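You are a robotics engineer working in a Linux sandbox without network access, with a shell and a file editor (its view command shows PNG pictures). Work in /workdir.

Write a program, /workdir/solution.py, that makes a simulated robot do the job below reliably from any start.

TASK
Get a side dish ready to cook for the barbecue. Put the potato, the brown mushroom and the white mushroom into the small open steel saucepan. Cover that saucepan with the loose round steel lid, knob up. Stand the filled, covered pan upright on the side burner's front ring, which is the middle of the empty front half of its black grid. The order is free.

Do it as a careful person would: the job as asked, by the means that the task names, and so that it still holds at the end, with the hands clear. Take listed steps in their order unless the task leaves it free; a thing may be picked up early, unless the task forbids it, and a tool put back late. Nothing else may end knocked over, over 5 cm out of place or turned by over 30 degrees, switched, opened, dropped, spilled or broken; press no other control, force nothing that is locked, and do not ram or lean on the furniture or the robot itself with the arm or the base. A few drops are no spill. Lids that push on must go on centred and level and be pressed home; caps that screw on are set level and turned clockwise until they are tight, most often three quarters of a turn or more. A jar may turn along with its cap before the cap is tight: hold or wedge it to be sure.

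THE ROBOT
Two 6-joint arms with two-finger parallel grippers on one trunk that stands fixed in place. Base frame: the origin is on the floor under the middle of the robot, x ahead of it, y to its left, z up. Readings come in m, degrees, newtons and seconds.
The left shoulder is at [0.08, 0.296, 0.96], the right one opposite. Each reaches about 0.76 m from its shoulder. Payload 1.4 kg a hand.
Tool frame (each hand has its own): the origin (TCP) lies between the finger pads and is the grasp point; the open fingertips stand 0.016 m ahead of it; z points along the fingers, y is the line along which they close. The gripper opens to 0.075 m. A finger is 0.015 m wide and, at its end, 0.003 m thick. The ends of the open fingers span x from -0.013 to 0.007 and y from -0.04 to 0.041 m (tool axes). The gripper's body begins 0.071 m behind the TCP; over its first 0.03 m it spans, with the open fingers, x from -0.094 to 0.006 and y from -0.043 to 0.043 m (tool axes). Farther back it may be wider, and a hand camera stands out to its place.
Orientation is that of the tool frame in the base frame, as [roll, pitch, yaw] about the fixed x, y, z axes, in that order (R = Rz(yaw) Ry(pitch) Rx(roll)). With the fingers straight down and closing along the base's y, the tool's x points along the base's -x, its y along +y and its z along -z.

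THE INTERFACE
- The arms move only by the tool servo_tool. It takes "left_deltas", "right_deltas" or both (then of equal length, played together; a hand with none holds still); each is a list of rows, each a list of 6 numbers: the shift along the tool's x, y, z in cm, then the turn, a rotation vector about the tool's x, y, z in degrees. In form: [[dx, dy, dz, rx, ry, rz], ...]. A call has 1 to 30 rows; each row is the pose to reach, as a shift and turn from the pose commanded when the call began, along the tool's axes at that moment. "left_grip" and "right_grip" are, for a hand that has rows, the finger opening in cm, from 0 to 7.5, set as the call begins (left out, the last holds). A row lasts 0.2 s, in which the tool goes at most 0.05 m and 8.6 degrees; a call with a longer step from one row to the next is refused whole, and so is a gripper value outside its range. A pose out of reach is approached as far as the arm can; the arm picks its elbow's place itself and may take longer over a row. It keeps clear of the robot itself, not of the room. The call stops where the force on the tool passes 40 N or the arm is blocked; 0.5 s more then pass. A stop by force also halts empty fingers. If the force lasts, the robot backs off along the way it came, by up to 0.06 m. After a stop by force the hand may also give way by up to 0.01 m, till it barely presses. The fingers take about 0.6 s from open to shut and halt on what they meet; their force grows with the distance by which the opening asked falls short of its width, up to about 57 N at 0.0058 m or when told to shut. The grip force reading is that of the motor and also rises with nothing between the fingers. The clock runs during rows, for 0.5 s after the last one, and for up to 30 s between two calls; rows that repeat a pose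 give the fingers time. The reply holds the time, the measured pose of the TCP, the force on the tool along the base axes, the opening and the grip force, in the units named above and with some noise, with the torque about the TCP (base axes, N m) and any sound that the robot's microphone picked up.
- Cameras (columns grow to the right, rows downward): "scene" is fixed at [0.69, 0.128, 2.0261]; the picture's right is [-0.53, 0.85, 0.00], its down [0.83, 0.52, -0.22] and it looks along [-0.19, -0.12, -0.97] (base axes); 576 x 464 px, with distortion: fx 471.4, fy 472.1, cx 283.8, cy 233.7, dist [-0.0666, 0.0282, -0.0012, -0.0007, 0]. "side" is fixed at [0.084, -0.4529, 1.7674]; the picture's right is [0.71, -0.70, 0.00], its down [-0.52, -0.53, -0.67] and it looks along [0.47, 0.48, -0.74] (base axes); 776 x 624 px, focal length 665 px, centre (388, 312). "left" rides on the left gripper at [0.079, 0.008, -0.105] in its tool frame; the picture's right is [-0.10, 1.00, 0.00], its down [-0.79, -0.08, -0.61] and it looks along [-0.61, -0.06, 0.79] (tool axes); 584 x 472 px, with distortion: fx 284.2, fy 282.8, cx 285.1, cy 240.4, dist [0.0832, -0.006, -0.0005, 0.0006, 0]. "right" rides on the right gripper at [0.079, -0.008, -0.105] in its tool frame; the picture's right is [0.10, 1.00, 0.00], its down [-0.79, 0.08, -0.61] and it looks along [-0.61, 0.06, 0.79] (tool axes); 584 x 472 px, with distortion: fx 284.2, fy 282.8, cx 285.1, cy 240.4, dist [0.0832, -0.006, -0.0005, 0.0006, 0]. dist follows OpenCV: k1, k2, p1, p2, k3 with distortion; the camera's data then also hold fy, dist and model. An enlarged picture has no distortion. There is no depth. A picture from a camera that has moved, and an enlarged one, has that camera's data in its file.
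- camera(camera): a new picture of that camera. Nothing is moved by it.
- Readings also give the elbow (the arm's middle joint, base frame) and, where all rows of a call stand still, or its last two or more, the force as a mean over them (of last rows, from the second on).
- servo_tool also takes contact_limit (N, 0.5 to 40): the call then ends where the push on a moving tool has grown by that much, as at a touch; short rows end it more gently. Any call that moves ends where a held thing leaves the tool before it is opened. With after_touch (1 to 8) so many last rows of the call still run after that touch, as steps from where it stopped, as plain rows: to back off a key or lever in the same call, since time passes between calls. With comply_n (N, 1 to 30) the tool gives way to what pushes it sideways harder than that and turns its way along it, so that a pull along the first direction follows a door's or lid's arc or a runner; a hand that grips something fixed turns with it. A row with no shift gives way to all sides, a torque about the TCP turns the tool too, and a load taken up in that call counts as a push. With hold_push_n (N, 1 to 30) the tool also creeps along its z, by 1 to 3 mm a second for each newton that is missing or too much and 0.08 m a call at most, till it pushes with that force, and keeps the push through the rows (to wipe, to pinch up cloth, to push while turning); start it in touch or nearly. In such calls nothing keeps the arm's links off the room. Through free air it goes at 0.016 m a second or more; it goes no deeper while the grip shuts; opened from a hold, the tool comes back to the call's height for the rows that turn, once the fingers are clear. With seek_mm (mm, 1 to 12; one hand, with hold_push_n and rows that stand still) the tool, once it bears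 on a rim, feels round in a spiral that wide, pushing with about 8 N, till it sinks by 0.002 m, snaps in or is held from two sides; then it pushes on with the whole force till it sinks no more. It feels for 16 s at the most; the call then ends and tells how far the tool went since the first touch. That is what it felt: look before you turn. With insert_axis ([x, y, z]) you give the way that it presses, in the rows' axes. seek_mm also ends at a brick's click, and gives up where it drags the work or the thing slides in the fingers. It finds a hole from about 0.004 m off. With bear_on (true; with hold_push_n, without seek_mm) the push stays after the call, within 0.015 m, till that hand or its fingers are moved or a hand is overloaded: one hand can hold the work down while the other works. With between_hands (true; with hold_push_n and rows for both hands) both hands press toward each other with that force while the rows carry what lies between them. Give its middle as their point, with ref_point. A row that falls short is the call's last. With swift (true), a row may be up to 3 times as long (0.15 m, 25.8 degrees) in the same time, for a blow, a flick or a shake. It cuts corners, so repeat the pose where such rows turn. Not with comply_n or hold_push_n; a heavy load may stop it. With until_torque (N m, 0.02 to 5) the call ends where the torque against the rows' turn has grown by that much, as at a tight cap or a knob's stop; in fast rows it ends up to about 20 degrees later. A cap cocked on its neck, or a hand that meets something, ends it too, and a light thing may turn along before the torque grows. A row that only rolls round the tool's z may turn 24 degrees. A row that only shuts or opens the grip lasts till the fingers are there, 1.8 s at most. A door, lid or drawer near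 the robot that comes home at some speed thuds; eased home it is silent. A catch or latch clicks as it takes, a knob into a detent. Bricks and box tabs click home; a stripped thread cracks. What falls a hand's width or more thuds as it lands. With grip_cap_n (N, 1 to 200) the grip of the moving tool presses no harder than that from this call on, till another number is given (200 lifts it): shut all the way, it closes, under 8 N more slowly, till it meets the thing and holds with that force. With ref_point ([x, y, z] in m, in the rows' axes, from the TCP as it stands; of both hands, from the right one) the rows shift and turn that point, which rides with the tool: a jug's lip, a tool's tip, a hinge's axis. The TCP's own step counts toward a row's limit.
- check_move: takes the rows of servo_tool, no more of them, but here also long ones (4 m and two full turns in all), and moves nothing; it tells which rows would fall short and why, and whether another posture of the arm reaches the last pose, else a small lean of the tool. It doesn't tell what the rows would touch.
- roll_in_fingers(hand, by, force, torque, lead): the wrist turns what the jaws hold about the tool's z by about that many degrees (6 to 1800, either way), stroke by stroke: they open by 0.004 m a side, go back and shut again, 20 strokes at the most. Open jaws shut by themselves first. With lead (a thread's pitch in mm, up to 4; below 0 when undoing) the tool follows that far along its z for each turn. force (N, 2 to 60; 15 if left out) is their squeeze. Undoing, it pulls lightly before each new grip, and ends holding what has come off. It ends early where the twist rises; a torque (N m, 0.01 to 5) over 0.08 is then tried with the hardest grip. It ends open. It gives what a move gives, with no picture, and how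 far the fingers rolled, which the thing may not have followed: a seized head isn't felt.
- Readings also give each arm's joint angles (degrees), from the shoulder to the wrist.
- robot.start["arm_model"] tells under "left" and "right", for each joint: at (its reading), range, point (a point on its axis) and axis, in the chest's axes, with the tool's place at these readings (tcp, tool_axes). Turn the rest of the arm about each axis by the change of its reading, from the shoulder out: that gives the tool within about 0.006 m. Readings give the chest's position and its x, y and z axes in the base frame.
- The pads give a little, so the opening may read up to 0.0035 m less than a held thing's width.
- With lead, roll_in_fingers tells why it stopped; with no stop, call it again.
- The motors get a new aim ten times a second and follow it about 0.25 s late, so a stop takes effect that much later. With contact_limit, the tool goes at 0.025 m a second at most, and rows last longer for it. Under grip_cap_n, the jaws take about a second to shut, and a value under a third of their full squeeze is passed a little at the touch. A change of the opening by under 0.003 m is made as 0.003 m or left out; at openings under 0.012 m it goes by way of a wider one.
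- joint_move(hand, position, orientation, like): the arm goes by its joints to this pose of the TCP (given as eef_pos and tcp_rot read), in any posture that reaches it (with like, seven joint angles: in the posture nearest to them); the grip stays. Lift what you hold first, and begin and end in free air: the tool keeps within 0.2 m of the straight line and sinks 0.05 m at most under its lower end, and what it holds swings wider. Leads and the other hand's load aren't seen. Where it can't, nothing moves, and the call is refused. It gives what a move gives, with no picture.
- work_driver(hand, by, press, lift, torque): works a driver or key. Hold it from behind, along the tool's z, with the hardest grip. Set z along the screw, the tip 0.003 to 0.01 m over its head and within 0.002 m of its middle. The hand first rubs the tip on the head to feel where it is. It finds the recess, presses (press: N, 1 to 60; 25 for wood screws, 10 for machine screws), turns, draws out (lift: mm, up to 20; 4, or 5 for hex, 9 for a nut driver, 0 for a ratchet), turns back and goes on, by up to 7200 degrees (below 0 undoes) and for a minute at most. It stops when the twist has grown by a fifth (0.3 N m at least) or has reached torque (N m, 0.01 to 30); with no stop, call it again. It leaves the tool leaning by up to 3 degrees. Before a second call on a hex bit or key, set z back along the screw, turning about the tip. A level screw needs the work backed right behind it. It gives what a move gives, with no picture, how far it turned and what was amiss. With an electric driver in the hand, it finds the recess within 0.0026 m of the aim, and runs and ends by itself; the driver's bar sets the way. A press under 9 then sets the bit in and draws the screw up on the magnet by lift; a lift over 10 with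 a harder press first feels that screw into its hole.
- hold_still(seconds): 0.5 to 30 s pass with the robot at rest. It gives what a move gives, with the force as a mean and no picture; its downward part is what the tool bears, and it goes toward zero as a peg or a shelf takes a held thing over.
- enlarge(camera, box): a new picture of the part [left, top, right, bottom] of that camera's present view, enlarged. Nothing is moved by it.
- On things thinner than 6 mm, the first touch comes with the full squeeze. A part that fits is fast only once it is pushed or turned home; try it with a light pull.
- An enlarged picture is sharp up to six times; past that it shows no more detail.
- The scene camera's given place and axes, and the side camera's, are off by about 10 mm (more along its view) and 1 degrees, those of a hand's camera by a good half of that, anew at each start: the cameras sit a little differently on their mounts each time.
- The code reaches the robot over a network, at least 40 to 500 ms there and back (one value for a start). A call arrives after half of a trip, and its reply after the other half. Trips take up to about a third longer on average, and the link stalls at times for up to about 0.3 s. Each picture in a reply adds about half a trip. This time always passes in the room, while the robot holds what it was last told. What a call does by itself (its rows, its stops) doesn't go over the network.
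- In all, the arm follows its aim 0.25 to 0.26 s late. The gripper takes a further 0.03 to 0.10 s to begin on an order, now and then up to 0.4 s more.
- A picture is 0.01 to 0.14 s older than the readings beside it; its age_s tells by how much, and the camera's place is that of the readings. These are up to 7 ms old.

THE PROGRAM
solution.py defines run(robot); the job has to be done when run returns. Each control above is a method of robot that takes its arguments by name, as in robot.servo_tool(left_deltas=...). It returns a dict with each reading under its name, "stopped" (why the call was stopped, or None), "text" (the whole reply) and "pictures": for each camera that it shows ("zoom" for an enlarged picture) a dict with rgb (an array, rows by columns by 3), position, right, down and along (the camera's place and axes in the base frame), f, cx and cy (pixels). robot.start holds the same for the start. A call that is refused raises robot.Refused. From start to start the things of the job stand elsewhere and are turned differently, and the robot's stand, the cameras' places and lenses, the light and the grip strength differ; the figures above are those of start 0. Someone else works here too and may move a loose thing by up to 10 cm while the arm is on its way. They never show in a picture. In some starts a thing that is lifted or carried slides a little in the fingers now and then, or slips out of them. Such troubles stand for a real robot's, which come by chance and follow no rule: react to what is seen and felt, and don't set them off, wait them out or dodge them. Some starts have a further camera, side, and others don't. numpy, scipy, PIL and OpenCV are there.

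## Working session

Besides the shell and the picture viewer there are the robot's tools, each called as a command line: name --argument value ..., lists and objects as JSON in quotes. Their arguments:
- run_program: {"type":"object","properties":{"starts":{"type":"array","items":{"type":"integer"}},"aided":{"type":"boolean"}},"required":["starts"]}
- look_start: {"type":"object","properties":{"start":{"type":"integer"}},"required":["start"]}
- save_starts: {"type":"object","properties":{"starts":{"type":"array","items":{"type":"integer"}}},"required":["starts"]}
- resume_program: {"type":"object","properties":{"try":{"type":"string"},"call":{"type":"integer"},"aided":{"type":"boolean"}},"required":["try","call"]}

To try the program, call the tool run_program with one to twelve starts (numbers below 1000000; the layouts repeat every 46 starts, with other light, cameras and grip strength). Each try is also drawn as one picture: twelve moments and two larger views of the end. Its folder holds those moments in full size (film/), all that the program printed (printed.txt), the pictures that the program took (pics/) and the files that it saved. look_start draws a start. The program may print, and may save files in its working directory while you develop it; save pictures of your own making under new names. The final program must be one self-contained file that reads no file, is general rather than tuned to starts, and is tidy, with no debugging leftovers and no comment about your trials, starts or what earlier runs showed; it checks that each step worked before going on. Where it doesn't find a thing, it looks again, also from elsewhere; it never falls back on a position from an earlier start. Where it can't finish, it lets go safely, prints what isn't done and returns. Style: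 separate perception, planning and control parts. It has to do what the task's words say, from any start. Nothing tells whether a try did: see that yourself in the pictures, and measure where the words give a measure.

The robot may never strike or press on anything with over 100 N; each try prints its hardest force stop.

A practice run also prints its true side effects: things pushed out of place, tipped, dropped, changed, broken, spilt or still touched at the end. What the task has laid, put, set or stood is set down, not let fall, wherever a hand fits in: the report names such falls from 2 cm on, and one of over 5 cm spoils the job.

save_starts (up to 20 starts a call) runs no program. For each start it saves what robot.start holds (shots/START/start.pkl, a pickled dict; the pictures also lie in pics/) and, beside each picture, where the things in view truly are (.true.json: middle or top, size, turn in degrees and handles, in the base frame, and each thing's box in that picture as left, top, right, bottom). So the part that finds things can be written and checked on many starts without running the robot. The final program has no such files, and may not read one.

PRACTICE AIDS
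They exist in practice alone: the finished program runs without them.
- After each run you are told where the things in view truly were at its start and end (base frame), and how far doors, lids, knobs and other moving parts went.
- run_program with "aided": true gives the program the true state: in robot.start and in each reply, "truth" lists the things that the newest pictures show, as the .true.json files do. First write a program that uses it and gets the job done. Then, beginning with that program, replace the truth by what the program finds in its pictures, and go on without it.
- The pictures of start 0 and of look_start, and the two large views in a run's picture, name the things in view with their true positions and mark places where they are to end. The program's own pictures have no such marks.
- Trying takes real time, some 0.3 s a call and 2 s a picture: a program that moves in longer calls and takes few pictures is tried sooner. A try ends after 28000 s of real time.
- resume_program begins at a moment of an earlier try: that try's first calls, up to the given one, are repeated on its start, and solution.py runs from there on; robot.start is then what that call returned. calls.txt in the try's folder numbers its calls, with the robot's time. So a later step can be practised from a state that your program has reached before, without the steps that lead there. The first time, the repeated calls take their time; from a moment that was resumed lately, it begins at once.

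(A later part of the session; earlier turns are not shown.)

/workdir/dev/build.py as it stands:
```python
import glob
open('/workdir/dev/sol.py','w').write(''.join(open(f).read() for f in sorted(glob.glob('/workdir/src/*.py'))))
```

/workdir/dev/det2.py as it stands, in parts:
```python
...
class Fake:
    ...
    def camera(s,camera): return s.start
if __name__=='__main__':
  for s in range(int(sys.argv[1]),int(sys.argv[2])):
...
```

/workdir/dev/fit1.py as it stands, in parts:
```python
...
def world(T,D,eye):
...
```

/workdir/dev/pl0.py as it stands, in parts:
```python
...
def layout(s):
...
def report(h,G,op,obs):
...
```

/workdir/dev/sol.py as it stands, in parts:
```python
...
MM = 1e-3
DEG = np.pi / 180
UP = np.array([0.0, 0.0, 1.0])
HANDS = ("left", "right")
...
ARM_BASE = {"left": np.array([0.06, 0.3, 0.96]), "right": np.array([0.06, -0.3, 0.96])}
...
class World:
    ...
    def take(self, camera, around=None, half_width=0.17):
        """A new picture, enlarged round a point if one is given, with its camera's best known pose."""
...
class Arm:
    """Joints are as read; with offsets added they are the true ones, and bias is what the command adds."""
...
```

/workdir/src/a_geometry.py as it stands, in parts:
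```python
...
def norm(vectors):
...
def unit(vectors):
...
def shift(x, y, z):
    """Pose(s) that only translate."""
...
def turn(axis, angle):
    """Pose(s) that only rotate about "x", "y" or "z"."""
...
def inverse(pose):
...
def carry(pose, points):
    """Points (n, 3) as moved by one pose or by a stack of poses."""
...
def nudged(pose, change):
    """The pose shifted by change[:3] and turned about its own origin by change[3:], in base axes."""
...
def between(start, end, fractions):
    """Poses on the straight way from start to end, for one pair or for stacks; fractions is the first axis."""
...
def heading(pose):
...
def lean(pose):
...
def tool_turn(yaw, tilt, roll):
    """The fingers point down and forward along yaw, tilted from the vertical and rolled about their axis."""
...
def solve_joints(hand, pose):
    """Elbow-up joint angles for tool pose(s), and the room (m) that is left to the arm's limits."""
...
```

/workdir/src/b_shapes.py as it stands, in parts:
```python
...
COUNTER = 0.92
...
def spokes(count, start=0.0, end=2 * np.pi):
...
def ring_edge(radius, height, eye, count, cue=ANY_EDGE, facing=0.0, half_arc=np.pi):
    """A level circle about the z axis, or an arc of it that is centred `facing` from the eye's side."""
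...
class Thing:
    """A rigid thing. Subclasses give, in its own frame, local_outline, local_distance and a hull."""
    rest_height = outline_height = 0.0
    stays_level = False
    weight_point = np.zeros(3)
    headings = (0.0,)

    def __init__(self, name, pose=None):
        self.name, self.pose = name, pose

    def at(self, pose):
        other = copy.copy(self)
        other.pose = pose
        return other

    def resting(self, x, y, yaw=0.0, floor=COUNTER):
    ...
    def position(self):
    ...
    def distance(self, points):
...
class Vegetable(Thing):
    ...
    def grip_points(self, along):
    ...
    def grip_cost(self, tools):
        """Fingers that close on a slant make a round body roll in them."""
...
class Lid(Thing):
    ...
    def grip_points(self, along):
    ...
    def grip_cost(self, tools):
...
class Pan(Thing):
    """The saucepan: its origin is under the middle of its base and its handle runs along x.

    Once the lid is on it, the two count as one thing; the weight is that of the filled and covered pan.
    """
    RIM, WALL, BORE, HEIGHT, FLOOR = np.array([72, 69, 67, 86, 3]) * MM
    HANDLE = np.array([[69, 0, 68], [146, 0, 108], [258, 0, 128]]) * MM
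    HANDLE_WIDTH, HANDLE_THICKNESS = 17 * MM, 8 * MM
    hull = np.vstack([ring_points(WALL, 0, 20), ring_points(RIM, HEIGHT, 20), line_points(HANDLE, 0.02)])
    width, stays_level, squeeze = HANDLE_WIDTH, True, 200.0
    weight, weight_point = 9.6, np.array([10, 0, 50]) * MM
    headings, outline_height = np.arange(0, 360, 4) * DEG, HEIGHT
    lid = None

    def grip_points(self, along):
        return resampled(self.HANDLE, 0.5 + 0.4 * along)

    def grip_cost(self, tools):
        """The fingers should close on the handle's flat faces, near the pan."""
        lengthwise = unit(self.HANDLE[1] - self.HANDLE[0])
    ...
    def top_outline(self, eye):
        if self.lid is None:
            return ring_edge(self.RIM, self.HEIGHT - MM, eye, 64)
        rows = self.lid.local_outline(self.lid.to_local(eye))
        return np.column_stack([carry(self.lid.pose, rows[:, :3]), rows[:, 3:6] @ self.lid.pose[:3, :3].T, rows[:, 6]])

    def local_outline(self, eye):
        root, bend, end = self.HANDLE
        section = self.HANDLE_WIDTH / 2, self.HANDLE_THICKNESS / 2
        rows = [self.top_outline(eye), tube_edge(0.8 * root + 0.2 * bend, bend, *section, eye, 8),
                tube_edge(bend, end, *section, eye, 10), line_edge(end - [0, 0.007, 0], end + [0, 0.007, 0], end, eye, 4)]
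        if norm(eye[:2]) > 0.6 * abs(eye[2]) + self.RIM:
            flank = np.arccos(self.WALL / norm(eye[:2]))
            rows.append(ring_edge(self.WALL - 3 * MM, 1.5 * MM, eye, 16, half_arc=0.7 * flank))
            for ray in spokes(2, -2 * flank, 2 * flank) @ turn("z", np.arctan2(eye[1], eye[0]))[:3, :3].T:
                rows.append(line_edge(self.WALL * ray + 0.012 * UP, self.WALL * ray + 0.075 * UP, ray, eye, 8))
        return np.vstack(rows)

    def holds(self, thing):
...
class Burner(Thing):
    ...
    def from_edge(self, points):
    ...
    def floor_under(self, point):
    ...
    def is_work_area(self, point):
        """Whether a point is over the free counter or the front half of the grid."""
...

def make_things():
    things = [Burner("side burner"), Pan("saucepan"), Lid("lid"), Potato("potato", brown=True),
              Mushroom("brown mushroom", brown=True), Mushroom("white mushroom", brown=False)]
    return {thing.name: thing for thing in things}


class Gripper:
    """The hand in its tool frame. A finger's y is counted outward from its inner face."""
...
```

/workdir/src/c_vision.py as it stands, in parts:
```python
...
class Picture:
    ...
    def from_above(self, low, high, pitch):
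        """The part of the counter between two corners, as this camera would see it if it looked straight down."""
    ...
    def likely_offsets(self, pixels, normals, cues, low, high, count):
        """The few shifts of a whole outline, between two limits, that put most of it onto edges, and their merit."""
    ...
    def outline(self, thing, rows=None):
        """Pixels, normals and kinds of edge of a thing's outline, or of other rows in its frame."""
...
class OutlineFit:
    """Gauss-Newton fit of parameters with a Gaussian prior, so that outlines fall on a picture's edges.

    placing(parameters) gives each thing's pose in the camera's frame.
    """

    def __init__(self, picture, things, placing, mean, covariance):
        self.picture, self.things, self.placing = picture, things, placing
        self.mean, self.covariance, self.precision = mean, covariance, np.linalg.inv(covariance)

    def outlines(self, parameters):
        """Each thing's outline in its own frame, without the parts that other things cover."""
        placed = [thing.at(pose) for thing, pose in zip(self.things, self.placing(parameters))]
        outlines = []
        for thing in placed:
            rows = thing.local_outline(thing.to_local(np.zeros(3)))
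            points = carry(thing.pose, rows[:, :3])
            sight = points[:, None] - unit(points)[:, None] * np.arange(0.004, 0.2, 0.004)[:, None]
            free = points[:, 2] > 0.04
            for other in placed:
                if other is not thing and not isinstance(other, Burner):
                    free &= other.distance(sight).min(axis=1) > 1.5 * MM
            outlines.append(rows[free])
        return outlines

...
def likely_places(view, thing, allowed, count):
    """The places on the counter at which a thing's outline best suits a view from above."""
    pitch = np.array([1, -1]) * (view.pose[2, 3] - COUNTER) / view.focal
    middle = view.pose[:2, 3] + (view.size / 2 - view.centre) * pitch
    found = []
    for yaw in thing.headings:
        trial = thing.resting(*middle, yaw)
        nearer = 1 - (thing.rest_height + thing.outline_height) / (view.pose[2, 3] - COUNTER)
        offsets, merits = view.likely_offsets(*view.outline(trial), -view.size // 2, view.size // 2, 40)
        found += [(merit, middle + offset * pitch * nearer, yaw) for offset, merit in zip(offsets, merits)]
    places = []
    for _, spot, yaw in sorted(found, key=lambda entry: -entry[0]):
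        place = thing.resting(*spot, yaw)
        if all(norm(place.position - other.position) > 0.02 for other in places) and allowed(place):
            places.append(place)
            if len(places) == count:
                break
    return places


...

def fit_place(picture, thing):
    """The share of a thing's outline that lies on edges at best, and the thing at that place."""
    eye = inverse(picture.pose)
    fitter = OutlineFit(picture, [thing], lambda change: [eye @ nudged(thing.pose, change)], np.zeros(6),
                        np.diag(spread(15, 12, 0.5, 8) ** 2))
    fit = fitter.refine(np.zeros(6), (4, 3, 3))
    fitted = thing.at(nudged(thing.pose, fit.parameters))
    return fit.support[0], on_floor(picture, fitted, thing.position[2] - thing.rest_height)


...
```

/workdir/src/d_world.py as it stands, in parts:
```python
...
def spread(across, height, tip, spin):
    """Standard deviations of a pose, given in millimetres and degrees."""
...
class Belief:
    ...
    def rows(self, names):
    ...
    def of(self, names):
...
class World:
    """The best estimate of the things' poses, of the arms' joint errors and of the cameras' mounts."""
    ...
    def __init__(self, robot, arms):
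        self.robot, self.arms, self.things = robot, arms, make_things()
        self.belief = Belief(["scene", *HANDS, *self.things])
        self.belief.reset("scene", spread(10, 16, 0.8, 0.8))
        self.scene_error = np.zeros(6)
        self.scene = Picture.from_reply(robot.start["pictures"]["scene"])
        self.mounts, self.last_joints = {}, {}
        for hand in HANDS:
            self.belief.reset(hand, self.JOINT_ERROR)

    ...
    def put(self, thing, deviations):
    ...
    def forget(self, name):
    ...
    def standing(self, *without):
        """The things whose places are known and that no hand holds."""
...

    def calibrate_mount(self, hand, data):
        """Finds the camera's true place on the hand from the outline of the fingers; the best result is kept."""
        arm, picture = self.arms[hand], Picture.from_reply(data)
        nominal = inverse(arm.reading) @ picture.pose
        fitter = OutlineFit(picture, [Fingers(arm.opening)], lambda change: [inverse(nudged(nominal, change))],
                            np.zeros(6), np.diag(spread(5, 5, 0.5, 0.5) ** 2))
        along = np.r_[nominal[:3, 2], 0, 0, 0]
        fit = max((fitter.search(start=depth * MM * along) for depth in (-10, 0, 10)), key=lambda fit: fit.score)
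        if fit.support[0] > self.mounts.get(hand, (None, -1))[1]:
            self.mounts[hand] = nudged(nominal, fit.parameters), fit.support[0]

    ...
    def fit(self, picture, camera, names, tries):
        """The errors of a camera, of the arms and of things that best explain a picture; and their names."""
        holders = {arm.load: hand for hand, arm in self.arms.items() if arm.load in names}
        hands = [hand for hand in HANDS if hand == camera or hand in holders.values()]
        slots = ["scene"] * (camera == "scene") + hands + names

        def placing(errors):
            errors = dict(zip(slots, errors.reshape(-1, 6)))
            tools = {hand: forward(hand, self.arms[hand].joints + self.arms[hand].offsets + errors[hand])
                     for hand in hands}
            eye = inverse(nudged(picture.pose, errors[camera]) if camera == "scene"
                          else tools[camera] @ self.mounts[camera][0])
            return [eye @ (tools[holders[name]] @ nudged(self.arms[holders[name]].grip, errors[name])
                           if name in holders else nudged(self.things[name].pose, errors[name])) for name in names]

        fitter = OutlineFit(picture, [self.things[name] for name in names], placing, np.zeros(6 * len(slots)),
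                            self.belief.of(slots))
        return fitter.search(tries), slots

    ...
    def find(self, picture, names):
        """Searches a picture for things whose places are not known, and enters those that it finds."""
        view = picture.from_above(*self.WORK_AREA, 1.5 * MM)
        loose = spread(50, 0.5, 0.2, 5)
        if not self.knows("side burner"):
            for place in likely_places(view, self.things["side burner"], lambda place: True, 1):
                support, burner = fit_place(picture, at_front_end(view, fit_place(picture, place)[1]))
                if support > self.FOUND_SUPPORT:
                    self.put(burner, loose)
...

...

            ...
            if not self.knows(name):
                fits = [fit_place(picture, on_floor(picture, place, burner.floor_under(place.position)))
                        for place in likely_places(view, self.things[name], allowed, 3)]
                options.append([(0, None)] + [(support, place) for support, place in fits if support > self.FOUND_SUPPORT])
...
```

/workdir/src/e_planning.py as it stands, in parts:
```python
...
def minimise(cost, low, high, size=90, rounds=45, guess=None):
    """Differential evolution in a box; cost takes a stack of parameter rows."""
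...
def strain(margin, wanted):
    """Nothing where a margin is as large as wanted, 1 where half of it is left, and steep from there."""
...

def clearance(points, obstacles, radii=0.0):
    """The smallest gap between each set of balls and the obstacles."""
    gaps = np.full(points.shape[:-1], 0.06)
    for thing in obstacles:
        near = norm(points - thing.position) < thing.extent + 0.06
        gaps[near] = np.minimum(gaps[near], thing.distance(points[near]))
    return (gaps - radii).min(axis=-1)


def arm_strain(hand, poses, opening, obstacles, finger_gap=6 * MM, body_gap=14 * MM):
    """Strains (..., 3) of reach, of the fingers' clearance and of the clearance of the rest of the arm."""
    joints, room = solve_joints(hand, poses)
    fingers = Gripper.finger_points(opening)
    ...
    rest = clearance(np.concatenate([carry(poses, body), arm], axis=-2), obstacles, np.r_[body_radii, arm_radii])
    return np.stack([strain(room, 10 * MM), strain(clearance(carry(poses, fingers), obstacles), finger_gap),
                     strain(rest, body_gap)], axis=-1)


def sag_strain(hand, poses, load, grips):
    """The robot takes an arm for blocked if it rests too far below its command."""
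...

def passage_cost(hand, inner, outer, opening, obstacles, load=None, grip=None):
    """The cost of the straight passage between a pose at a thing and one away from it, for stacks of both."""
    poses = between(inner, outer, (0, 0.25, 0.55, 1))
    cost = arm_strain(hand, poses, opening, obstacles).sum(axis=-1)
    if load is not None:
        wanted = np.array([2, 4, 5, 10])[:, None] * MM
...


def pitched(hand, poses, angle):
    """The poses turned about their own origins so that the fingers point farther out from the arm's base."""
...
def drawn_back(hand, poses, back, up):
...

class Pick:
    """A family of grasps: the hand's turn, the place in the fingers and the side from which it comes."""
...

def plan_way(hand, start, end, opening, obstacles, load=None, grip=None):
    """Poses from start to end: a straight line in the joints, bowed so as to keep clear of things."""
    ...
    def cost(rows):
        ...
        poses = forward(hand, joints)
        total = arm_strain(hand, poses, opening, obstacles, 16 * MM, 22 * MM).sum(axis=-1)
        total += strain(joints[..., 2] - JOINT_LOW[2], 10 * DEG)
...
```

View /tmp/m.jpg

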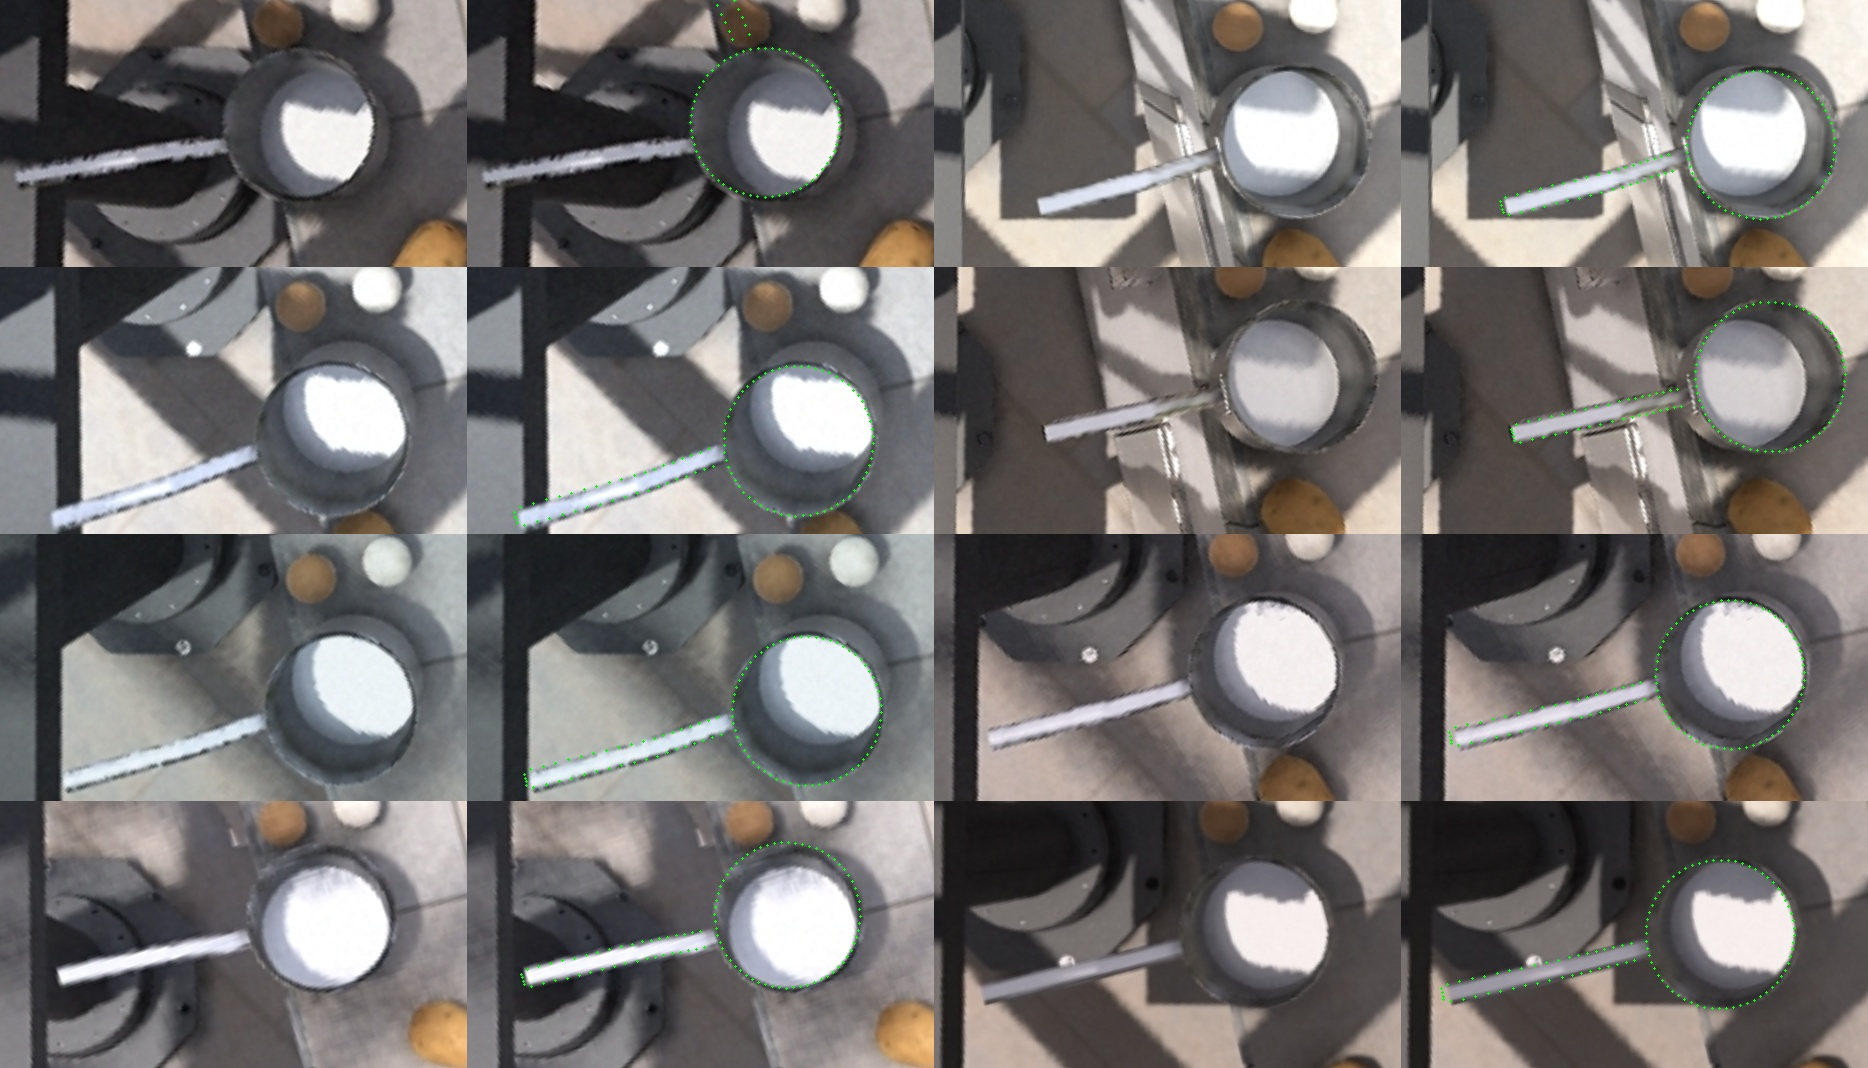

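```bash
cd /workdir; python3 - <<'EOF'
p='src/b_shapes.py'; s=open(p).read()
s=s.replace("""        if self.lid is None:
            return ring_edge(self.RIM, self.HEIGHT - MM, eye, 64)
""","""        if self.lid is None:
            return np.vstack([ring_edge(self.BORE, self.HEIGHT - MM, eye, 20, half_arc=1.0),
                              ring_edge(self.RIM, self.HEIGHT - MM, eye, 44, facing=np.pi, half_arc=np.pi - 1.0)])
""")
s=s.replace("section = self.HANDLE_WIDTH / 2, self.HANDLE_THICKNESS / 2","section = 0.45 * self.HANDLE_WIDTH, 0.5 * self.HANDLE_THICKNESS")
open(p,'w').write(s)

p='src/c_vision.py'; s=open(p).read()
s=s.replace('''    placing(parameters) gives each thing's pose in the camera's frame.
    """

    def __init__(self, picture, things, placing, mean, covariance):
        self.picture, self.things, self.placing = picture, things, placing
        self.mean, self.covariance, self.precision = mean, covariance, np.linalg.inv(covariance)
''','''    placing(parameters) gives each thing's pose in the camera's frame; screens only hide parts of them.
    """

    def __init__(self, picture, things, placing, covariance, screens=()):
        self.picture, self.things, self.placing = picture, things, placing
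        self.mean, self.covariance, self.precision = np.zeros(len(covariance)), covariance, np.linalg.inv(covariance)
        self.screens = [screen.at(inverse(picture.pose) @ screen.pose) for screen in screens]
''')
s=s.replace("""            for other in placed:
                if other is not thing and not isinstance(other, Burner):
                    free &= other.distance(sight).min(axis=1) > 1.5 * MM
""","""            for other in placed + self.screens:
                if other is not thing and not isinstance(other, Burner):
                    free &= clearance(sight, [other]) > 1.5 * MM
""")
s=s.replace('''def fit_place(picture, thing):
    """The share of a thing's outline that lies on edges at best, and the thing at that place."""
    eye = inverse(picture.pose)
    fitter = OutlineFit(picture, [thing], lambda change: [eye @ nudged(thing.pose, change)], np.zeros(6),
                        np.diag(spread(15, 12, 0.5, 8) ** 2))
''','''def best_turned(view, thing):
    """The thing, turned on its place so that its outline suits the view best."""
    turned = [thing.resting(*thing.position[:2], yaw) for yaw in thing.headings]
    return max(turned, key=lambda trial: view.likely_offsets(*view.outline(trial), [-6, -6], [6, 6], 1)[1].sum())


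def fit_place(picture, thing, screens=()):
    """The share of a thing's outline that lies on edges at best, and the thing at that place."""
    eye = inverse(picture.pose)
    fitter = OutlineFit(picture, [thing], lambda change: [eye @ nudged(thing.pose, change)],
                        np.diag(spread(15, 12, 0.5, 8) ** 2), screens)
''')
s=s.replace("    for yaw in thing.headings:\n        trial = thing.resting(*middle, yaw)","    for yaw in thing.headings[::thing.heading_stride]:\n        trial = thing.resting(*middle, yaw)")
s=s.replace("            places.append(place)\n            if len(places)","            places.append(best_turned(view, place))\n            if len(places)")
open(p,'w').write(s)
p='src/b_shapes.py'; s=open(p).read()
s=s.replace("    headings = (0.0,)\n","    headings, heading_stride = (0.0,), 1\n").replace("headings, outline_height = np.arange(0, 360, 4) * DEG, HEIGHT","headings, heading_stride, outline_height = np.arange(0, 360, 1.5) * DEG, 3, HEIGHT")
s=s.replace('''def make_things():''','''def clearance(points, obstacles, radii=0.0):
    """The smallest gap between each set of balls and the obstacles."""
    gaps = np.full(points.shape[:-1], 0.06)
    for thing in obstacles:
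        near = norm(points - thing.position) < thing.extent + 0.06
        gaps[near] = np.minimum(gaps[near], thing.distance(points[near]))
    return (gaps - radii).min(axis=-1)


def make_things():''')
open(p,'w').write(s)

p='src/d_world.py'; s=open(p).read()
s=s.replace("""                            np.zeros(6), np.diag(spread(5, 5, 0.5, 0.5) ** 2))""","""                            np.diag(spread(5, 5, 0.5, 0.5) ** 2))""")
s=s.replace("""        fitter = OutlineFit(picture, [self.things[name] for name in names], placing, np.zeros(6 * len(slots)),
                            self.belief.of(slots))
""","""        fitter = OutlineFit(picture, [self.things[name] for name in names], placing, self.belief.of(slots))
""")
s=s.replace("burner.floor_under(place.position)))\n","burner.floor_under(place.position)), others)\n")
s=s.replace("        self.mounts, self.last_joints = {}, {}\n","        self.mounts, self.last_joints, self.riders = {}, {}, []\n")
s=s.replace('''    def calibrate_mount(''','''    def contents(self):
        return [thing for thing in self.standing() if isinstance(thing, Vegetable) and self["saucepan"].holds(thing)]

    def pack(self):
        """Makes the pan one thing with what lies in it and on it, so that it can be carried or searched for."""
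        pan = self.things["saucepan"]
        for thing in self.standing("saucepan", "side burner"):
            if pan.holds(thing):
                self.riders.append(thing.at(inverse(pan.pose) @ thing.pose))
                self.forget(thing.name)
        pan.lid = next((rider for rider in self.riders if rider.name == "lid"), None)

    def unpack(self):
        pan = self.things["saucepan"]
        for rider in self.riders:
            self.put(rider.at(pan.pose @ rider.pose), spread(4, 1, 1, 4))
        pan.lid, self.riders = None, []

    def calibrate_mount(''')
open(p,'w').write(s)

p='src/e_planning.py'; s=open(p).read()
a=s.index('def clearance('); b=s.index('def arm_strain(')
s=s[:a]+s[b:]
a=s.index('class Pick:'); b=s.index('def plan_way(')
s=s[:a]+'''def lifted(hand, pose, back, up):
    """The pose drawn back and raised, with the fingers turned outward as far as the arm's reach asks for."""
    options = pitched(hand, np.array([drawn_back(hand, pose, back, up)] * 13), np.arange(13) * 2 * DEG)
    return options[np.argmax(np.minimum(solve_joints(hand, options)[1], 6 * MM))]


class Pick:
    """A family of grasps: the hand's turn, the place in the fingers and the side from which it comes."""
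    STAND_OFF = 0.06
    low = np.array([-130 * DEG, 0, -118 * DEG, -7 * MM, -12 * MM, 0, -50 * DEG, 0])
    high = np.array([130 * DEG, 100 * DEG, 118 * DEG, 0, 8 * MM, 1, 30 * DEG, 25 * DEG])
    steps = np.array([8 * DEG, 4 * DEG, 8 * DEG, MM, MM, 0.1, 5 * DEG, 3 * DEG])

    def __init__(self, world, hand, name):
        self.world, self.hand, self.name = world, hand, name
        self.opening = min(world[name].width + 0.022, Gripper.WIDE)

    def poses(self, rows):
        """The hand's poses at the grasp and at its stand-off."""
        thing = self.world[self.name]
        yaw, tilt, roll, across, ahead, along, side, pitch = rows.T
        centres = carry(thing.pose, thing.grip_points(along))
        grasps = shift(*centres.T) @ tool_turn(yaw, tilt, roll) @ shift(-across, 0, -ahead)
        stand_offs = grasps @ shift(self.STAND_OFF * np.sin(side), 0, -self.STAND_OFF * np.cos(side))
        return grasps, pitched(self.hand, stand_offs, pitch)

    def cost(self, rows):
        thing, (grasps, stand_offs) = self.world[self.name], self.poses(rows)
        _, _, _, across, ahead, _, side, pitch = rows.T
        manner = ((across + 4 * MM) / (6 * MM)) ** 2 + ((ahead + 3 * MM) / (12 * MM)) ** 2 + 0.3 * side ** 2 + pitch ** 2
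        view = strain(carry(grasps, Gripper.CAMERA[None])[:, 0, 2] - COUNTER - 0.01, 0.025)
        return (manner + view + thing.grip_cost(inverse(thing.pose) @ grasps)
                + passage_cost(self.hand, grasps, stand_offs, self.opening, self.world.standing()))


class Place:
    """A family of placements. Subclasses give the thing's poses, their cost and the rise to the entry above them.

    The last two numbers of a row tell how far the entry is drawn back and turned outward.
    """
    base = "side burner"

    def __init__(self, world, hand, name):
        self.world, self.hand, self.name = world, hand, name
        self.opening = min(world[name].width + 0.014, Gripper.WIDE)

    def poses(self, rows, grips=None):
        """The hand's poses at the release and at the entry."""
        goals = self.goals(rows)
        releases = goals @ inverse(self.world.arms[self.hand].grip if grips is None else grips)
        entries = drawn_back(self.hand, releases, rows[:, -2], self.rise(goals))
        return releases, pitched(self.hand, entries, rows[:, -1])

    def rise(self, goals):
        return 0.04

    def exits(self, releases, entries):
        return releases @ shift(0, 0, -0.055)

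    def goal_cost(self, goals):
        return 0.0

    def cost(self, rows, grips=None):
        grips = self.world.arms[self.hand].grip if grips is None else grips
        thing, obstacles = self.world[self.name], self.world.standing(self.name)
        releases, entries = self.poses(rows, grips)
        manner = (rows[:, -2] / 0.1) ** 2 + rows[:, -1] ** 2
        leaving = arm_strain(self.hand, self.exits(releases, entries), self.opening, obstacles).sum(axis=-1)
        return (manner + self.goal_cost(self.goals(rows)) + sag_strain(self.hand, entries, thing, grips) + 0.3 * leaving
                + passage_cost(self.hand, releases, entries, self.opening, obstacles, thing, grips))


class IntoPan(Place):
    """As deep in the pan as the hand can go."""
    base = "saucepan"
    low = np.array([-0.043, -0.043, 0, -2 * np.pi, -40 * DEG, -40 * DEG, 0, 0])
    high = np.array([0.043, 0.043, 0.06, 2 * np.pi, 40 * DEG, 40 * DEG, 0.06, 30 * DEG])
    steps = np.array([6 * MM, 6 * MM, 8 * MM, 15 * DEG, 15 * DEG, 15 * DEG, 10 * MM, 4 * DEG])

    def floor(self):
        """The pose of the thing when it stands in the middle of the empty pan."""
        return shift(*self.world["saucepan"].position + (Pan.FLOOR + self.world[self.name].rest_height) * UP)

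    def goals(self, rows):
        x, y, height, yaw, roll, pitch = rows[:, :6].T
        return self.floor() @ shift(x, y, height) @ turn("z", yaw) @ turn("y", pitch) @ turn("x", roll)

    def rise(self, goals):
        return self.floor()[2, 3] + Pan.HEIGHT + 0.014 - goals[:, 2, 3]

    def exits(self, releases, entries):
        return entries


class PotatoIntoPan(IntoPan):
    """To one side, so that the mushrooms find room beside it."""

    def goal_cost(self, goals):
        middle = inverse(goals) @ self.floor()
        crowding = np.maximum(0.018 - np.abs(middle[:, 1, 3]), 0) / 0.009
        return ((goals[:, 2, 3] - self.floor()[2, 3]) / 0.014) ** 2 + (lean(goals) / (30 * DEG)) ** 2 + crowding ** 2


class MushroomIntoPan(IntoPan):
    """By the wall, where it comes to lie low and, if it is the first, leaves a low place for the second."""
    BALL, ROUND = 0.023, Pan.BORE - 0.026

    def __init__(self, world, hand, name):
        super().__init__(world, hand, name)
        contents = [thing for thing in world.contents() if thing.name != name]
        spots = world["saucepan"].position + self.ROUND * spokes(72, -np.pi, np.pi)
        heights = np.arange(Pan.FLOOR + self.BALL, 0.13, 0.002)
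        columns = spots[:, None, None] + heights[:, None, None] * UP
        rests = np.max(np.where(clearance(columns, contents) < self.BALL, heights, heights[0]), axis=1)
        apart = norm(spots[:, None] - spots) > 2.15 * self.BALL
        highest = np.maximum(rests, np.where(apart, rests, np.inf).min(axis=1)) if len(contents) < 2 else rests
        self.rests = rests + world["saucepan"].position[2]
        self.spot_costs = strain(Pan.HEIGHT - self.BALL - highest + 0.004, 0.025) + (rests - heights[0]) / 0.04

    def goal_cost(self, goals):
        offsets = (goals - self.floor())[:, :2, 3]
        spots = (np.arctan2(offsets[:, 1], offsets[:, 0]) + np.pi) / (2 * np.pi) * 72 - 0.5
        rest, spot_cost = (np.interp(spots, np.arange(72), table, period=72) for table in (self.rests, self.spot_costs))
        return (spot_cost + ((norm(offsets) - self.ROUND) / 0.007) ** 2 + ((goals[:, 2, 3] - rest) / 0.014) ** 2
                + (lean(goals) / (50 * DEG)) ** 2)


class OnSpot(Place):
    """Level, just above a spot, and turned in any way."""
    low, high = np.array([-2 * np.pi, 0, 0]), np.array([2 * np.pi, 0.03, 0])
    steps = np.array([10 * DEG, 10 * MM, DEG])

    def goals(self, rows):
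        return shift(*self.spot() + 3 * MM * UP) @ turn("z", rows[:, 0])


class OnPan(OnSpot):
    base = "saucepan"
    high = np.array([2 * np.pi, 0.04, 8 * DEG])

    def spot(self):
        return self.world["saucepan"].position + Pan.HEIGHT * UP


class OnRing(OnSpot):
    def spot(self):
        return self.world["side burner"].ring


class OnCounter(Place):
    """On a free part of the counter where the hand can take the thing again with ease."""
    low, high = np.array([0.35, -0.7, -2 * np.pi, 0, 0]), np.array([0.9, 0.4, 2 * np.pi, 0.04, 10 * DEG])
    steps = np.array([5 * MM, 5 * MM, 10 * DEG, 10 * MM, 3 * DEG])

    def goals(self, rows):
        return shift(rows[:, 0], rows[:, 1], COUNTER + self.world[self.name].rest_height + 3 * MM) @ turn("z", rows[:, 2])

    def goal_cost(self, goals):
        thing, spots = self.world[self.name], goals[:, :3, 3]
        rays = (spots - ARM_BASE[self.hand]) * [1, 1, 0]
        askew = np.sum(unit(rays) * goals[:, :3, 1], axis=1) * isinstance(thing, Potato)
        room = clearance(carry(goals, thing.hull), self.world.standing(self.name, "side burner"))
        return (((norm(rays) - 0.54) / 0.06) ** 2 + (askew / 0.4) ** 2 + (norm(spots - thing.position) / 0.25) ** 2
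                + strain(room, 0.04) + strain(self.world["side burner"].from_edge(spots) - thing.extent, 0.03))


def plan_transfer(pick, place):
    """The best grasp together with its placement: the cost and the rows of both."""
    split = len(pick.low)

    def cost(rows):
        grips = inverse(pick.poses(rows[:, :split])[0]) @ pick.world[pick.name].pose
        return pick.cost(rows[:, :split]) + place.cost(rows[:, split:], grips)

    best, least = minimise(cost, np.r_[pick.low, place.low], np.r_[pick.high, place.high], rounds=100)
    return least, best[:split], best[split:]


def replan(family, row):
    """The cost and the row of the best member of a family near a given one, by what is known now."""
    low, high = np.maximum(family.low, row - family.steps), np.minimum(family.high, row + family.steps)
    best, least = minimise(lambda rows: family.cost(rows) + 0.1 * np.sum(((rows - row) / family.steps) ** 2, axis=1),
                           low, high, size=30, rounds=20, guess=row)
    return least, best


'''+s[b:]
open(p,'w').write(s)
EOF
python3 dev/build.py; (python3 dev/det2.py 0 18 > /tmp/a.txt & python3 dev/det2.py 18 36 > /tmp/b.txt; wait); cat /tmp/a.txt /tmp/b.txt | sed 's/np.float64//g' | awk '{print $1,$2,$3}' | grep -v '\[\] \[\]';  cat /tmp/a.txt /tmp/b.txt | sed 's/np.float64//g' | sed -E 's/.*sau ([^ ]*) .*yaw \[[^ ]* ([^ ]*).*/\1 \2/' | tr '\n' ' '
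cat > dev/pl3.py <<'EOF'
from det2 import *
def true_world(s):
    r=Fake(s); arms={h:Arm(r,h) for h in HANDS}; W=World(r,arms)
    for t in layout(s).values(): W.put(t,spread(1,1,1,1))
    return W
def plan(W,h,n,P):
    pick,place=Pick(W,h,n),P(W,h,n); k,a,b=plan_transfer(pick,place); return k,pick.cost(a[None])[0],a,b,pick,place
if __name__=='__main__':
  for s in map(int,sys.argv[1:]):
    W=true_world(s); t0=time.time(); out=[]; pan=W['saucepan']
    k,kp,a,b,pick,place=plan(W,'right','potato',PotatoIntoPan); g=place.goals(b[None])[0]
    out.append('pot %.0f(%.0f) drop %.0f aside %.0f'%(k,kp,b[2]/MM,-(inverse(g)@place.floor())[1,3]/MM)); W.put(W['potato'].resting(*g[:2,3],heading(g),COUNTER+.003),spread(1,1,1,1))
    for n in ('brown mushroom','white mushroom'):
        R=[plan(W,h,n,MushroomIntoPan) for h in HANDS]; k,kp,a,b,pick,place=min(R,key=lambda r:r[0]); g=place.goals(b[None])[0]
        rest=place.rests[int((np.arctan2(b[1],b[0])+np.pi)/2/np.pi*72)%72]
        out.append('%s L%.0f R%.0f drop %.0f top %.0f r %.0f'%(n[0],R[0][0],R[1][0],(g[2,3]-rest)/MM,(rest+.023-COUNTER)/MM,norm(b[:2])/MM)); W.put(W[n].at(shift(*g[:2,3],rest)),spread(1,1,1,1))
    k,kp,a,b,pick,place=plan(W,'right','lid',OnPan); out.append('lid r%.2f %.0f(%.0f)'%(norm(W['lid'].position[:2]-ARM_BASE['right'][:2]),k,kp))
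    W.put(W['lid'].at(shift(*pan.position+.086*UP)),spread(1,1,1,1)); W.pack()
    k,kp,a,b,pick,place=plan(W,'left','saucepan',OnRing); out.append('pan %.0f(%.0f)'%(k,kp))
    print(s,' | '.join(out),round(time.time()-t0),flush=True)
EOF
(python3 dev/pl3.py 0 1 2 3 4 5 6 7  > /tmp/a.txt & python3 dev/pl3.py 9 10 13 18 22 23 25 32 > /tmp/b.txt; wait); echo; cat /tmp/a.txt /tmp/b.txt
```

```text
0,0 (-0.6), -2,-2 (1.3), -1,-1 (-0.7), -2,0 (-0.5), 0,0 (-0.0), -4,-3 (-0.4), 159,-241 (8.1), -1,0 (-0.1), -1,1 (-0.5), 1,-1 (0.6), -2,2 (0.9), -4,-2 (-1.2), -4,-2 (-1.1), -2,2 (-1.1), 0,0 (-0.9), 1,-1 (-1.4), -2,0 (-0.1), 1,0 (-0.8), -4,-1 (0.5), 0,2 (0.8), 0,-1 (-0.7), -8,-2 (-0.5), -5,-3 (0.6), 0,-1 (0.2), -4,-1 (-0.7), -2,0 (0.1), 1,-4 (-2.1), -2,1 (0.1), -3,-2 (-0.8), 0,-2 (-1.4), -1,0 (-1.0), 0,1 (0.5), -5,2 (-0.8), -2,3 (-0.2), -4,-1 (1.4), 0,0 (-1.6), 
0 pot 4(1) drop 20 aside -15 | b L7 R7 drop 25 top 79 r 37 | w L9 R11 drop 26 top 83 r 42 | lid r0.61 0(0) | pan 0(0) 46
1 pot 2(1) drop 14 aside 16 | b L4 R28 drop 9 top 79 r 36 | w L12 R50 drop 30 top 79 r 33 | lid r0.48 0(0) | pan 4(1) 47
2 pot 3(1) drop 13 aside -14 | b L6 R7 drop 22 top 77 r 36 | w L8 R39 drop 25 top 81 r 37 | lid r0.61 0(0) | pan 0(0) 47
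3 pot 8(2) drop 32 aside -15 | b L7 R13 drop 29 top 79 r 43 | w L7 R77 drop 26 top 79 r 39 | lid r0.71 20(20) | pan 0(0) 42
4 pot 2(0) drop 15 aside -15 | b L6 R7 drop 23 top 75 r 36 | w L8 R29 drop 27 top 81 r 41 | lid r0.62 0(0) | pan 0(0) 42
5 pot 5(1) drop 21 aside 13 | b L6 R8 drop 24 top 77 r 36 | w L7 R59 drop 24 top 79 r 36 | lid r0.64 0(0) | pan 0(0) 44
6 pot 2(1) drop 14 aside 15 | b L5 R6 drop 23 top 77 r 42 | w L6 R21 drop 20 top 77 r 35 | lid r0.62 0(0) | pan 0(0) 50
7 pot 2(1) drop 14 aside 15 | b L3 R9 drop 12 top 77 r 39 | w L6 R10 drop 21 top 75 r 34 | lid r0.61 0(0) | pan 0(0) 54
9 pot 3(1) drop 17 aside -16 | b L7 R7 drop 26 top 79 r 42 | w L6 R12 drop 21 top 77 r 36 | lid r0.61 0(0) | pan 0(0) 47
10 pot 7(1) drop 30 aside -18 | b L7 R7 drop 24 top 79 r 42 | w L7 R30 drop 27 top 77 r 38 | lid r0.65 0(0) | pan 0(0) 49
13 pot 4(1) drop 20 aside -15 | b L7 R7 drop 25 top 79 r 37 | w L9 R11 drop 26 top 83 r 42 | lid r0.70 12(12) | pan 0(0) 49
18 pot 7(1) drop 30 aside -18 | b L7 R7 drop 24 top 79 r 42 | w L7 R30 drop 27 top 77 r 38 | lid r0.70 9(9) | pan 0(0) 43
22 pot 7(1) drop 30 aside -18 | b L7 R7 drop 24 top 79 r 42 | w L7 R30 drop 27 top 77 r 38 | lid r0.73 50(50) | pan 0(0) 42
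23 pot 17(12) drop 26 aside -16 | b L8 R8 drop 17 top 79 r 38 | w L10 R31 drop 25 top 85 r 36 | lid r0.75 62(62) | pan 1(0) 47
25 pot 35(21) drop 51 aside -14 | b L7 R7 drop 28 top 77 r 36 | w L6 R26 drop 23 top 77 r 43 | lid r0.71 17(17) | pan 0(0) 44
32 pot 3(1) drop 17 aside -16 | b L6 R27 drop 22 top 77 r 41 | w L9 R43 drop 27 top 77 r 34 | lid r0.46 0(0) | pan 4(1) 53
```

```bash
cd /workdir; python3 - <<'EOF'
p='src/e_planning.py'; s=open(p).read()
s=s.replace('''def passage_cost(hand, inner, outer, opening, obstacles, load=None, grip=None):
    """The cost of the straight passage between a pose at a thing and one away from it, for stacks of both."""
    poses = between(inner, outer, (0, 0.25, 0.55, 1))
    cost = arm_strain(hand, poses, opening, obstacles).sum(axis=-1)
''','''def passage_cost(hand, inner, outer, opening, obstacles, gaps, load=None, grip=None):
    """The cost of the straight passage between a pose at a thing and one away from it, for stacks of both."""
    poses = between(inner, outer, (0, 0.25, 0.55, 1))
    cost = arm_strain(hand, poses, opening, obstacles, gaps)
''')
s=s.replace('''def arm_strain(hand, poses, opening, obstacles, finger_gap=6 * MM, body_gap=14 * MM):
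    """Strains (..., 3) of reach, of the fingers' clearance and of the clearance of the rest of the arm."""
''','''def arm_strain(hand, poses, opening, obstacles, gaps):
    """The strain of reach and of clearance; gaps are those wanted for the fingers and for the rest of the arm."""
''')
s=s.replace('''    return np.stack([strain(room, 10 * MM), strain(clearance(carry(poses, fingers), obstacles), finger_gap),
                     strain(rest, body_gap)], axis=-1)
''','''    return strain(room, 8 * MM) + strain(clearance(carry(poses, fingers), obstacles), gaps[0]) + strain(rest, gaps[1])
''')
s=s.replace("self.opening, self.world.standing()))","self.opening, self.world.standing(), self.GAPS))").replace("    STAND_OFF = 0.06\n","    STAND_OFF, GAPS = 0.06, (6 * MM, 12 * MM)\n")
s=s.replace("self.opening, obstacles).sum(axis=-1)\n        return (manner","self.opening, obstacles, self.GAPS)\n        return (manner").replace("self.opening, obstacles, thing, grips))","self.opening, obstacles, self.GAPS, thing, grips))")
s=s.replace('''    base = "side burner"
''','''    base, GAPS, LOOSENING = "side burner", (6 * MM, 14 * MM), 14 * MM
''').replace("min(world[name].width + 0.014, Gripper.WIDE)","min(world[name].width + self.LOOSENING, Gripper.WIDE)")
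s=s.replace('''    """As deep in the pan as the hand can go."""
    base = "saucepan"
''','''    """As deep in the pan as the hand can go."""
    base, GAPS, LOOSENING = "saucepan", (4 * MM, 8 * MM), 7 * MM
''')
s=s.replace("obstacles, 16 * MM, 22 * MM).sum(axis=-1)","obstacles, (16 * MM, 22 * MM))")
s=s.replace("self.floor()[2, 3]) / 0.014) ** 2","self.floor()[2, 3]) / 0.010) ** 2").replace("((goals[:, 2, 3] - rest) / 0.014) ** 2","((goals[:, 2, 3] - rest) / 0.009) ** 2")
open(p,'w').write(s)
EOF
python3 dev/build.py
cat > /tmp/h.py <<'EOF'
import sys; sys.path.insert(0,'/workdir/dev')
from pl3 import *
s=6; T=layout(s); r=Fake(s); arms={h:Arm(r,h) for h in HANDS}; W=World(r,arms); pic=W.take('scene'); view=pic.from_above(*W.WORK_AREA,1.5*MM)
b=T['side burner']
for n in('saucepan','lid'):
    print(n,T[n].position,[(round(k,2),p.position[:2].round(3).tolist(),round(heading(p.pose)/DEG)) for k,p in [fit_place(pic,p) for p in likely_places(view,W[n],lambda p:b.is_work_area(p.position),5)]])
for s in (18,13,3,22,23):
    W=true_world(s); W.forget('potato'); pick=Pick(W,'right','lid'); a,k=minimise(pick.cost,pick.low,pick.high,rounds=80); G,A=pick.poses(a[None]); G=G[0]
    print(s,round(norm(W['lid'].position[:2]-ARM_BASE['right'][:2]),3),'edge',round(W['side burner'].from_edge(W['lid'].position),3),round(k,1),(a[:3]/DEG).round(),(a[3:5]/MM).round(),(a[6:]/DEG).round(),report('right',G,pick.opening,W.standing()),'|',report('right',A[0],pick.opening,W.standing()),(solve_joints('right',G)[0]/DEG).round())
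EOF
python3 /tmp/h.py > /tmp/b.txt & python3 dev/pl3.py 0 3 10 > /tmp/a.txt; wait; cat /tmp/a.txt /tmp/b.txt
```

```text
0 pot 3(1) drop 8 aside -17 | b L8 R10 drop 19 top 77 r 33 | w L8 R13 drop 16 top 81 r 37 | lid r0.61 0(0) | pan 0(0) 42
3 pot 16(4) drop 31 aside -14 | b L8 R5 drop 9 top 79 r 40 | w L13 R90 drop 16 top 87 r 34 | lid r0.71 18(18) | pan 0(0) 39
10 pot 6(2) drop 17 aside -12 | b L9 R13 drop 12 top 83 r 34 | w L10 R33 drop 1 top 89 r 40 | lid r0.65 0(0) | pan 0(0) 40
saucepan [ 0.5  -0.03  0.92] [(np.float64(0.67), [0.669, -0.328], 21), (np.float64(0.64), [0.478, -0.037], 114), (np.float64(0.62), [0.496, 0.087], 106), (np.float64(0.6), [0.468, 0.151], 8), (np.float64(0.61), [0.381, 0.414], -67)]
lid [ 0.68 -0.33  0.92] [(np.float64(0.82), [0.659, -0.346], 0), (np.float64(0.58), [0.452, -0.029], 0), (np.float64(0.54), [0.485, -0.04], 0), (np.float64(0.69), [0.473, 0.343], 0), (np.float64(0.6), [0.431, 0.332], 0)]
18 0.701 edge 0.201 8.0 [ 12.  60. -18.] [-0.  8.] [-0.  0.] room 4 fing 3 body 4 bank -16 | room 42 fing 40 body 27 bank -16 [  7.  65.  28.  27.   4. -21.]
13 0.705 edge 0.225 10.7 [-8. 60. 20.] [0. 8.] [-0.  1.] room 3 fing 2 body 3 bank 17 | room 44 fing 39 body 27 bank 17 [-2. 66. 27. 27. -5. 22.]
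3 0.71 edge 0.161 18.2 [ 10.  61. -22.] [0. 8.] [2. 0.] room 2 fing 1 body 1 bank -19 | room 43 fing 36 body 27 bank -19 [  4.  68.  25.  26.   5. -25.]
22 0.726 edge 0.225 48.0 [ 16.  64. -35.] [-0.  8.] [-26.  22.] room 3 fing -4 body 2 bank -31 | room 88 fing 36 body -1 bank -38 [  8.  69.  26.  21.   7. -39.]
23 0.747 edge 0.191 62.0 [  6.  72. -64.] [-1.  1.] [-24.  14.] room 11 fing -7 body 12 bank -59 | room 82 fing 17 body 11 bank -66 [ -2.  69.  37.   2.   8. -67.]
```

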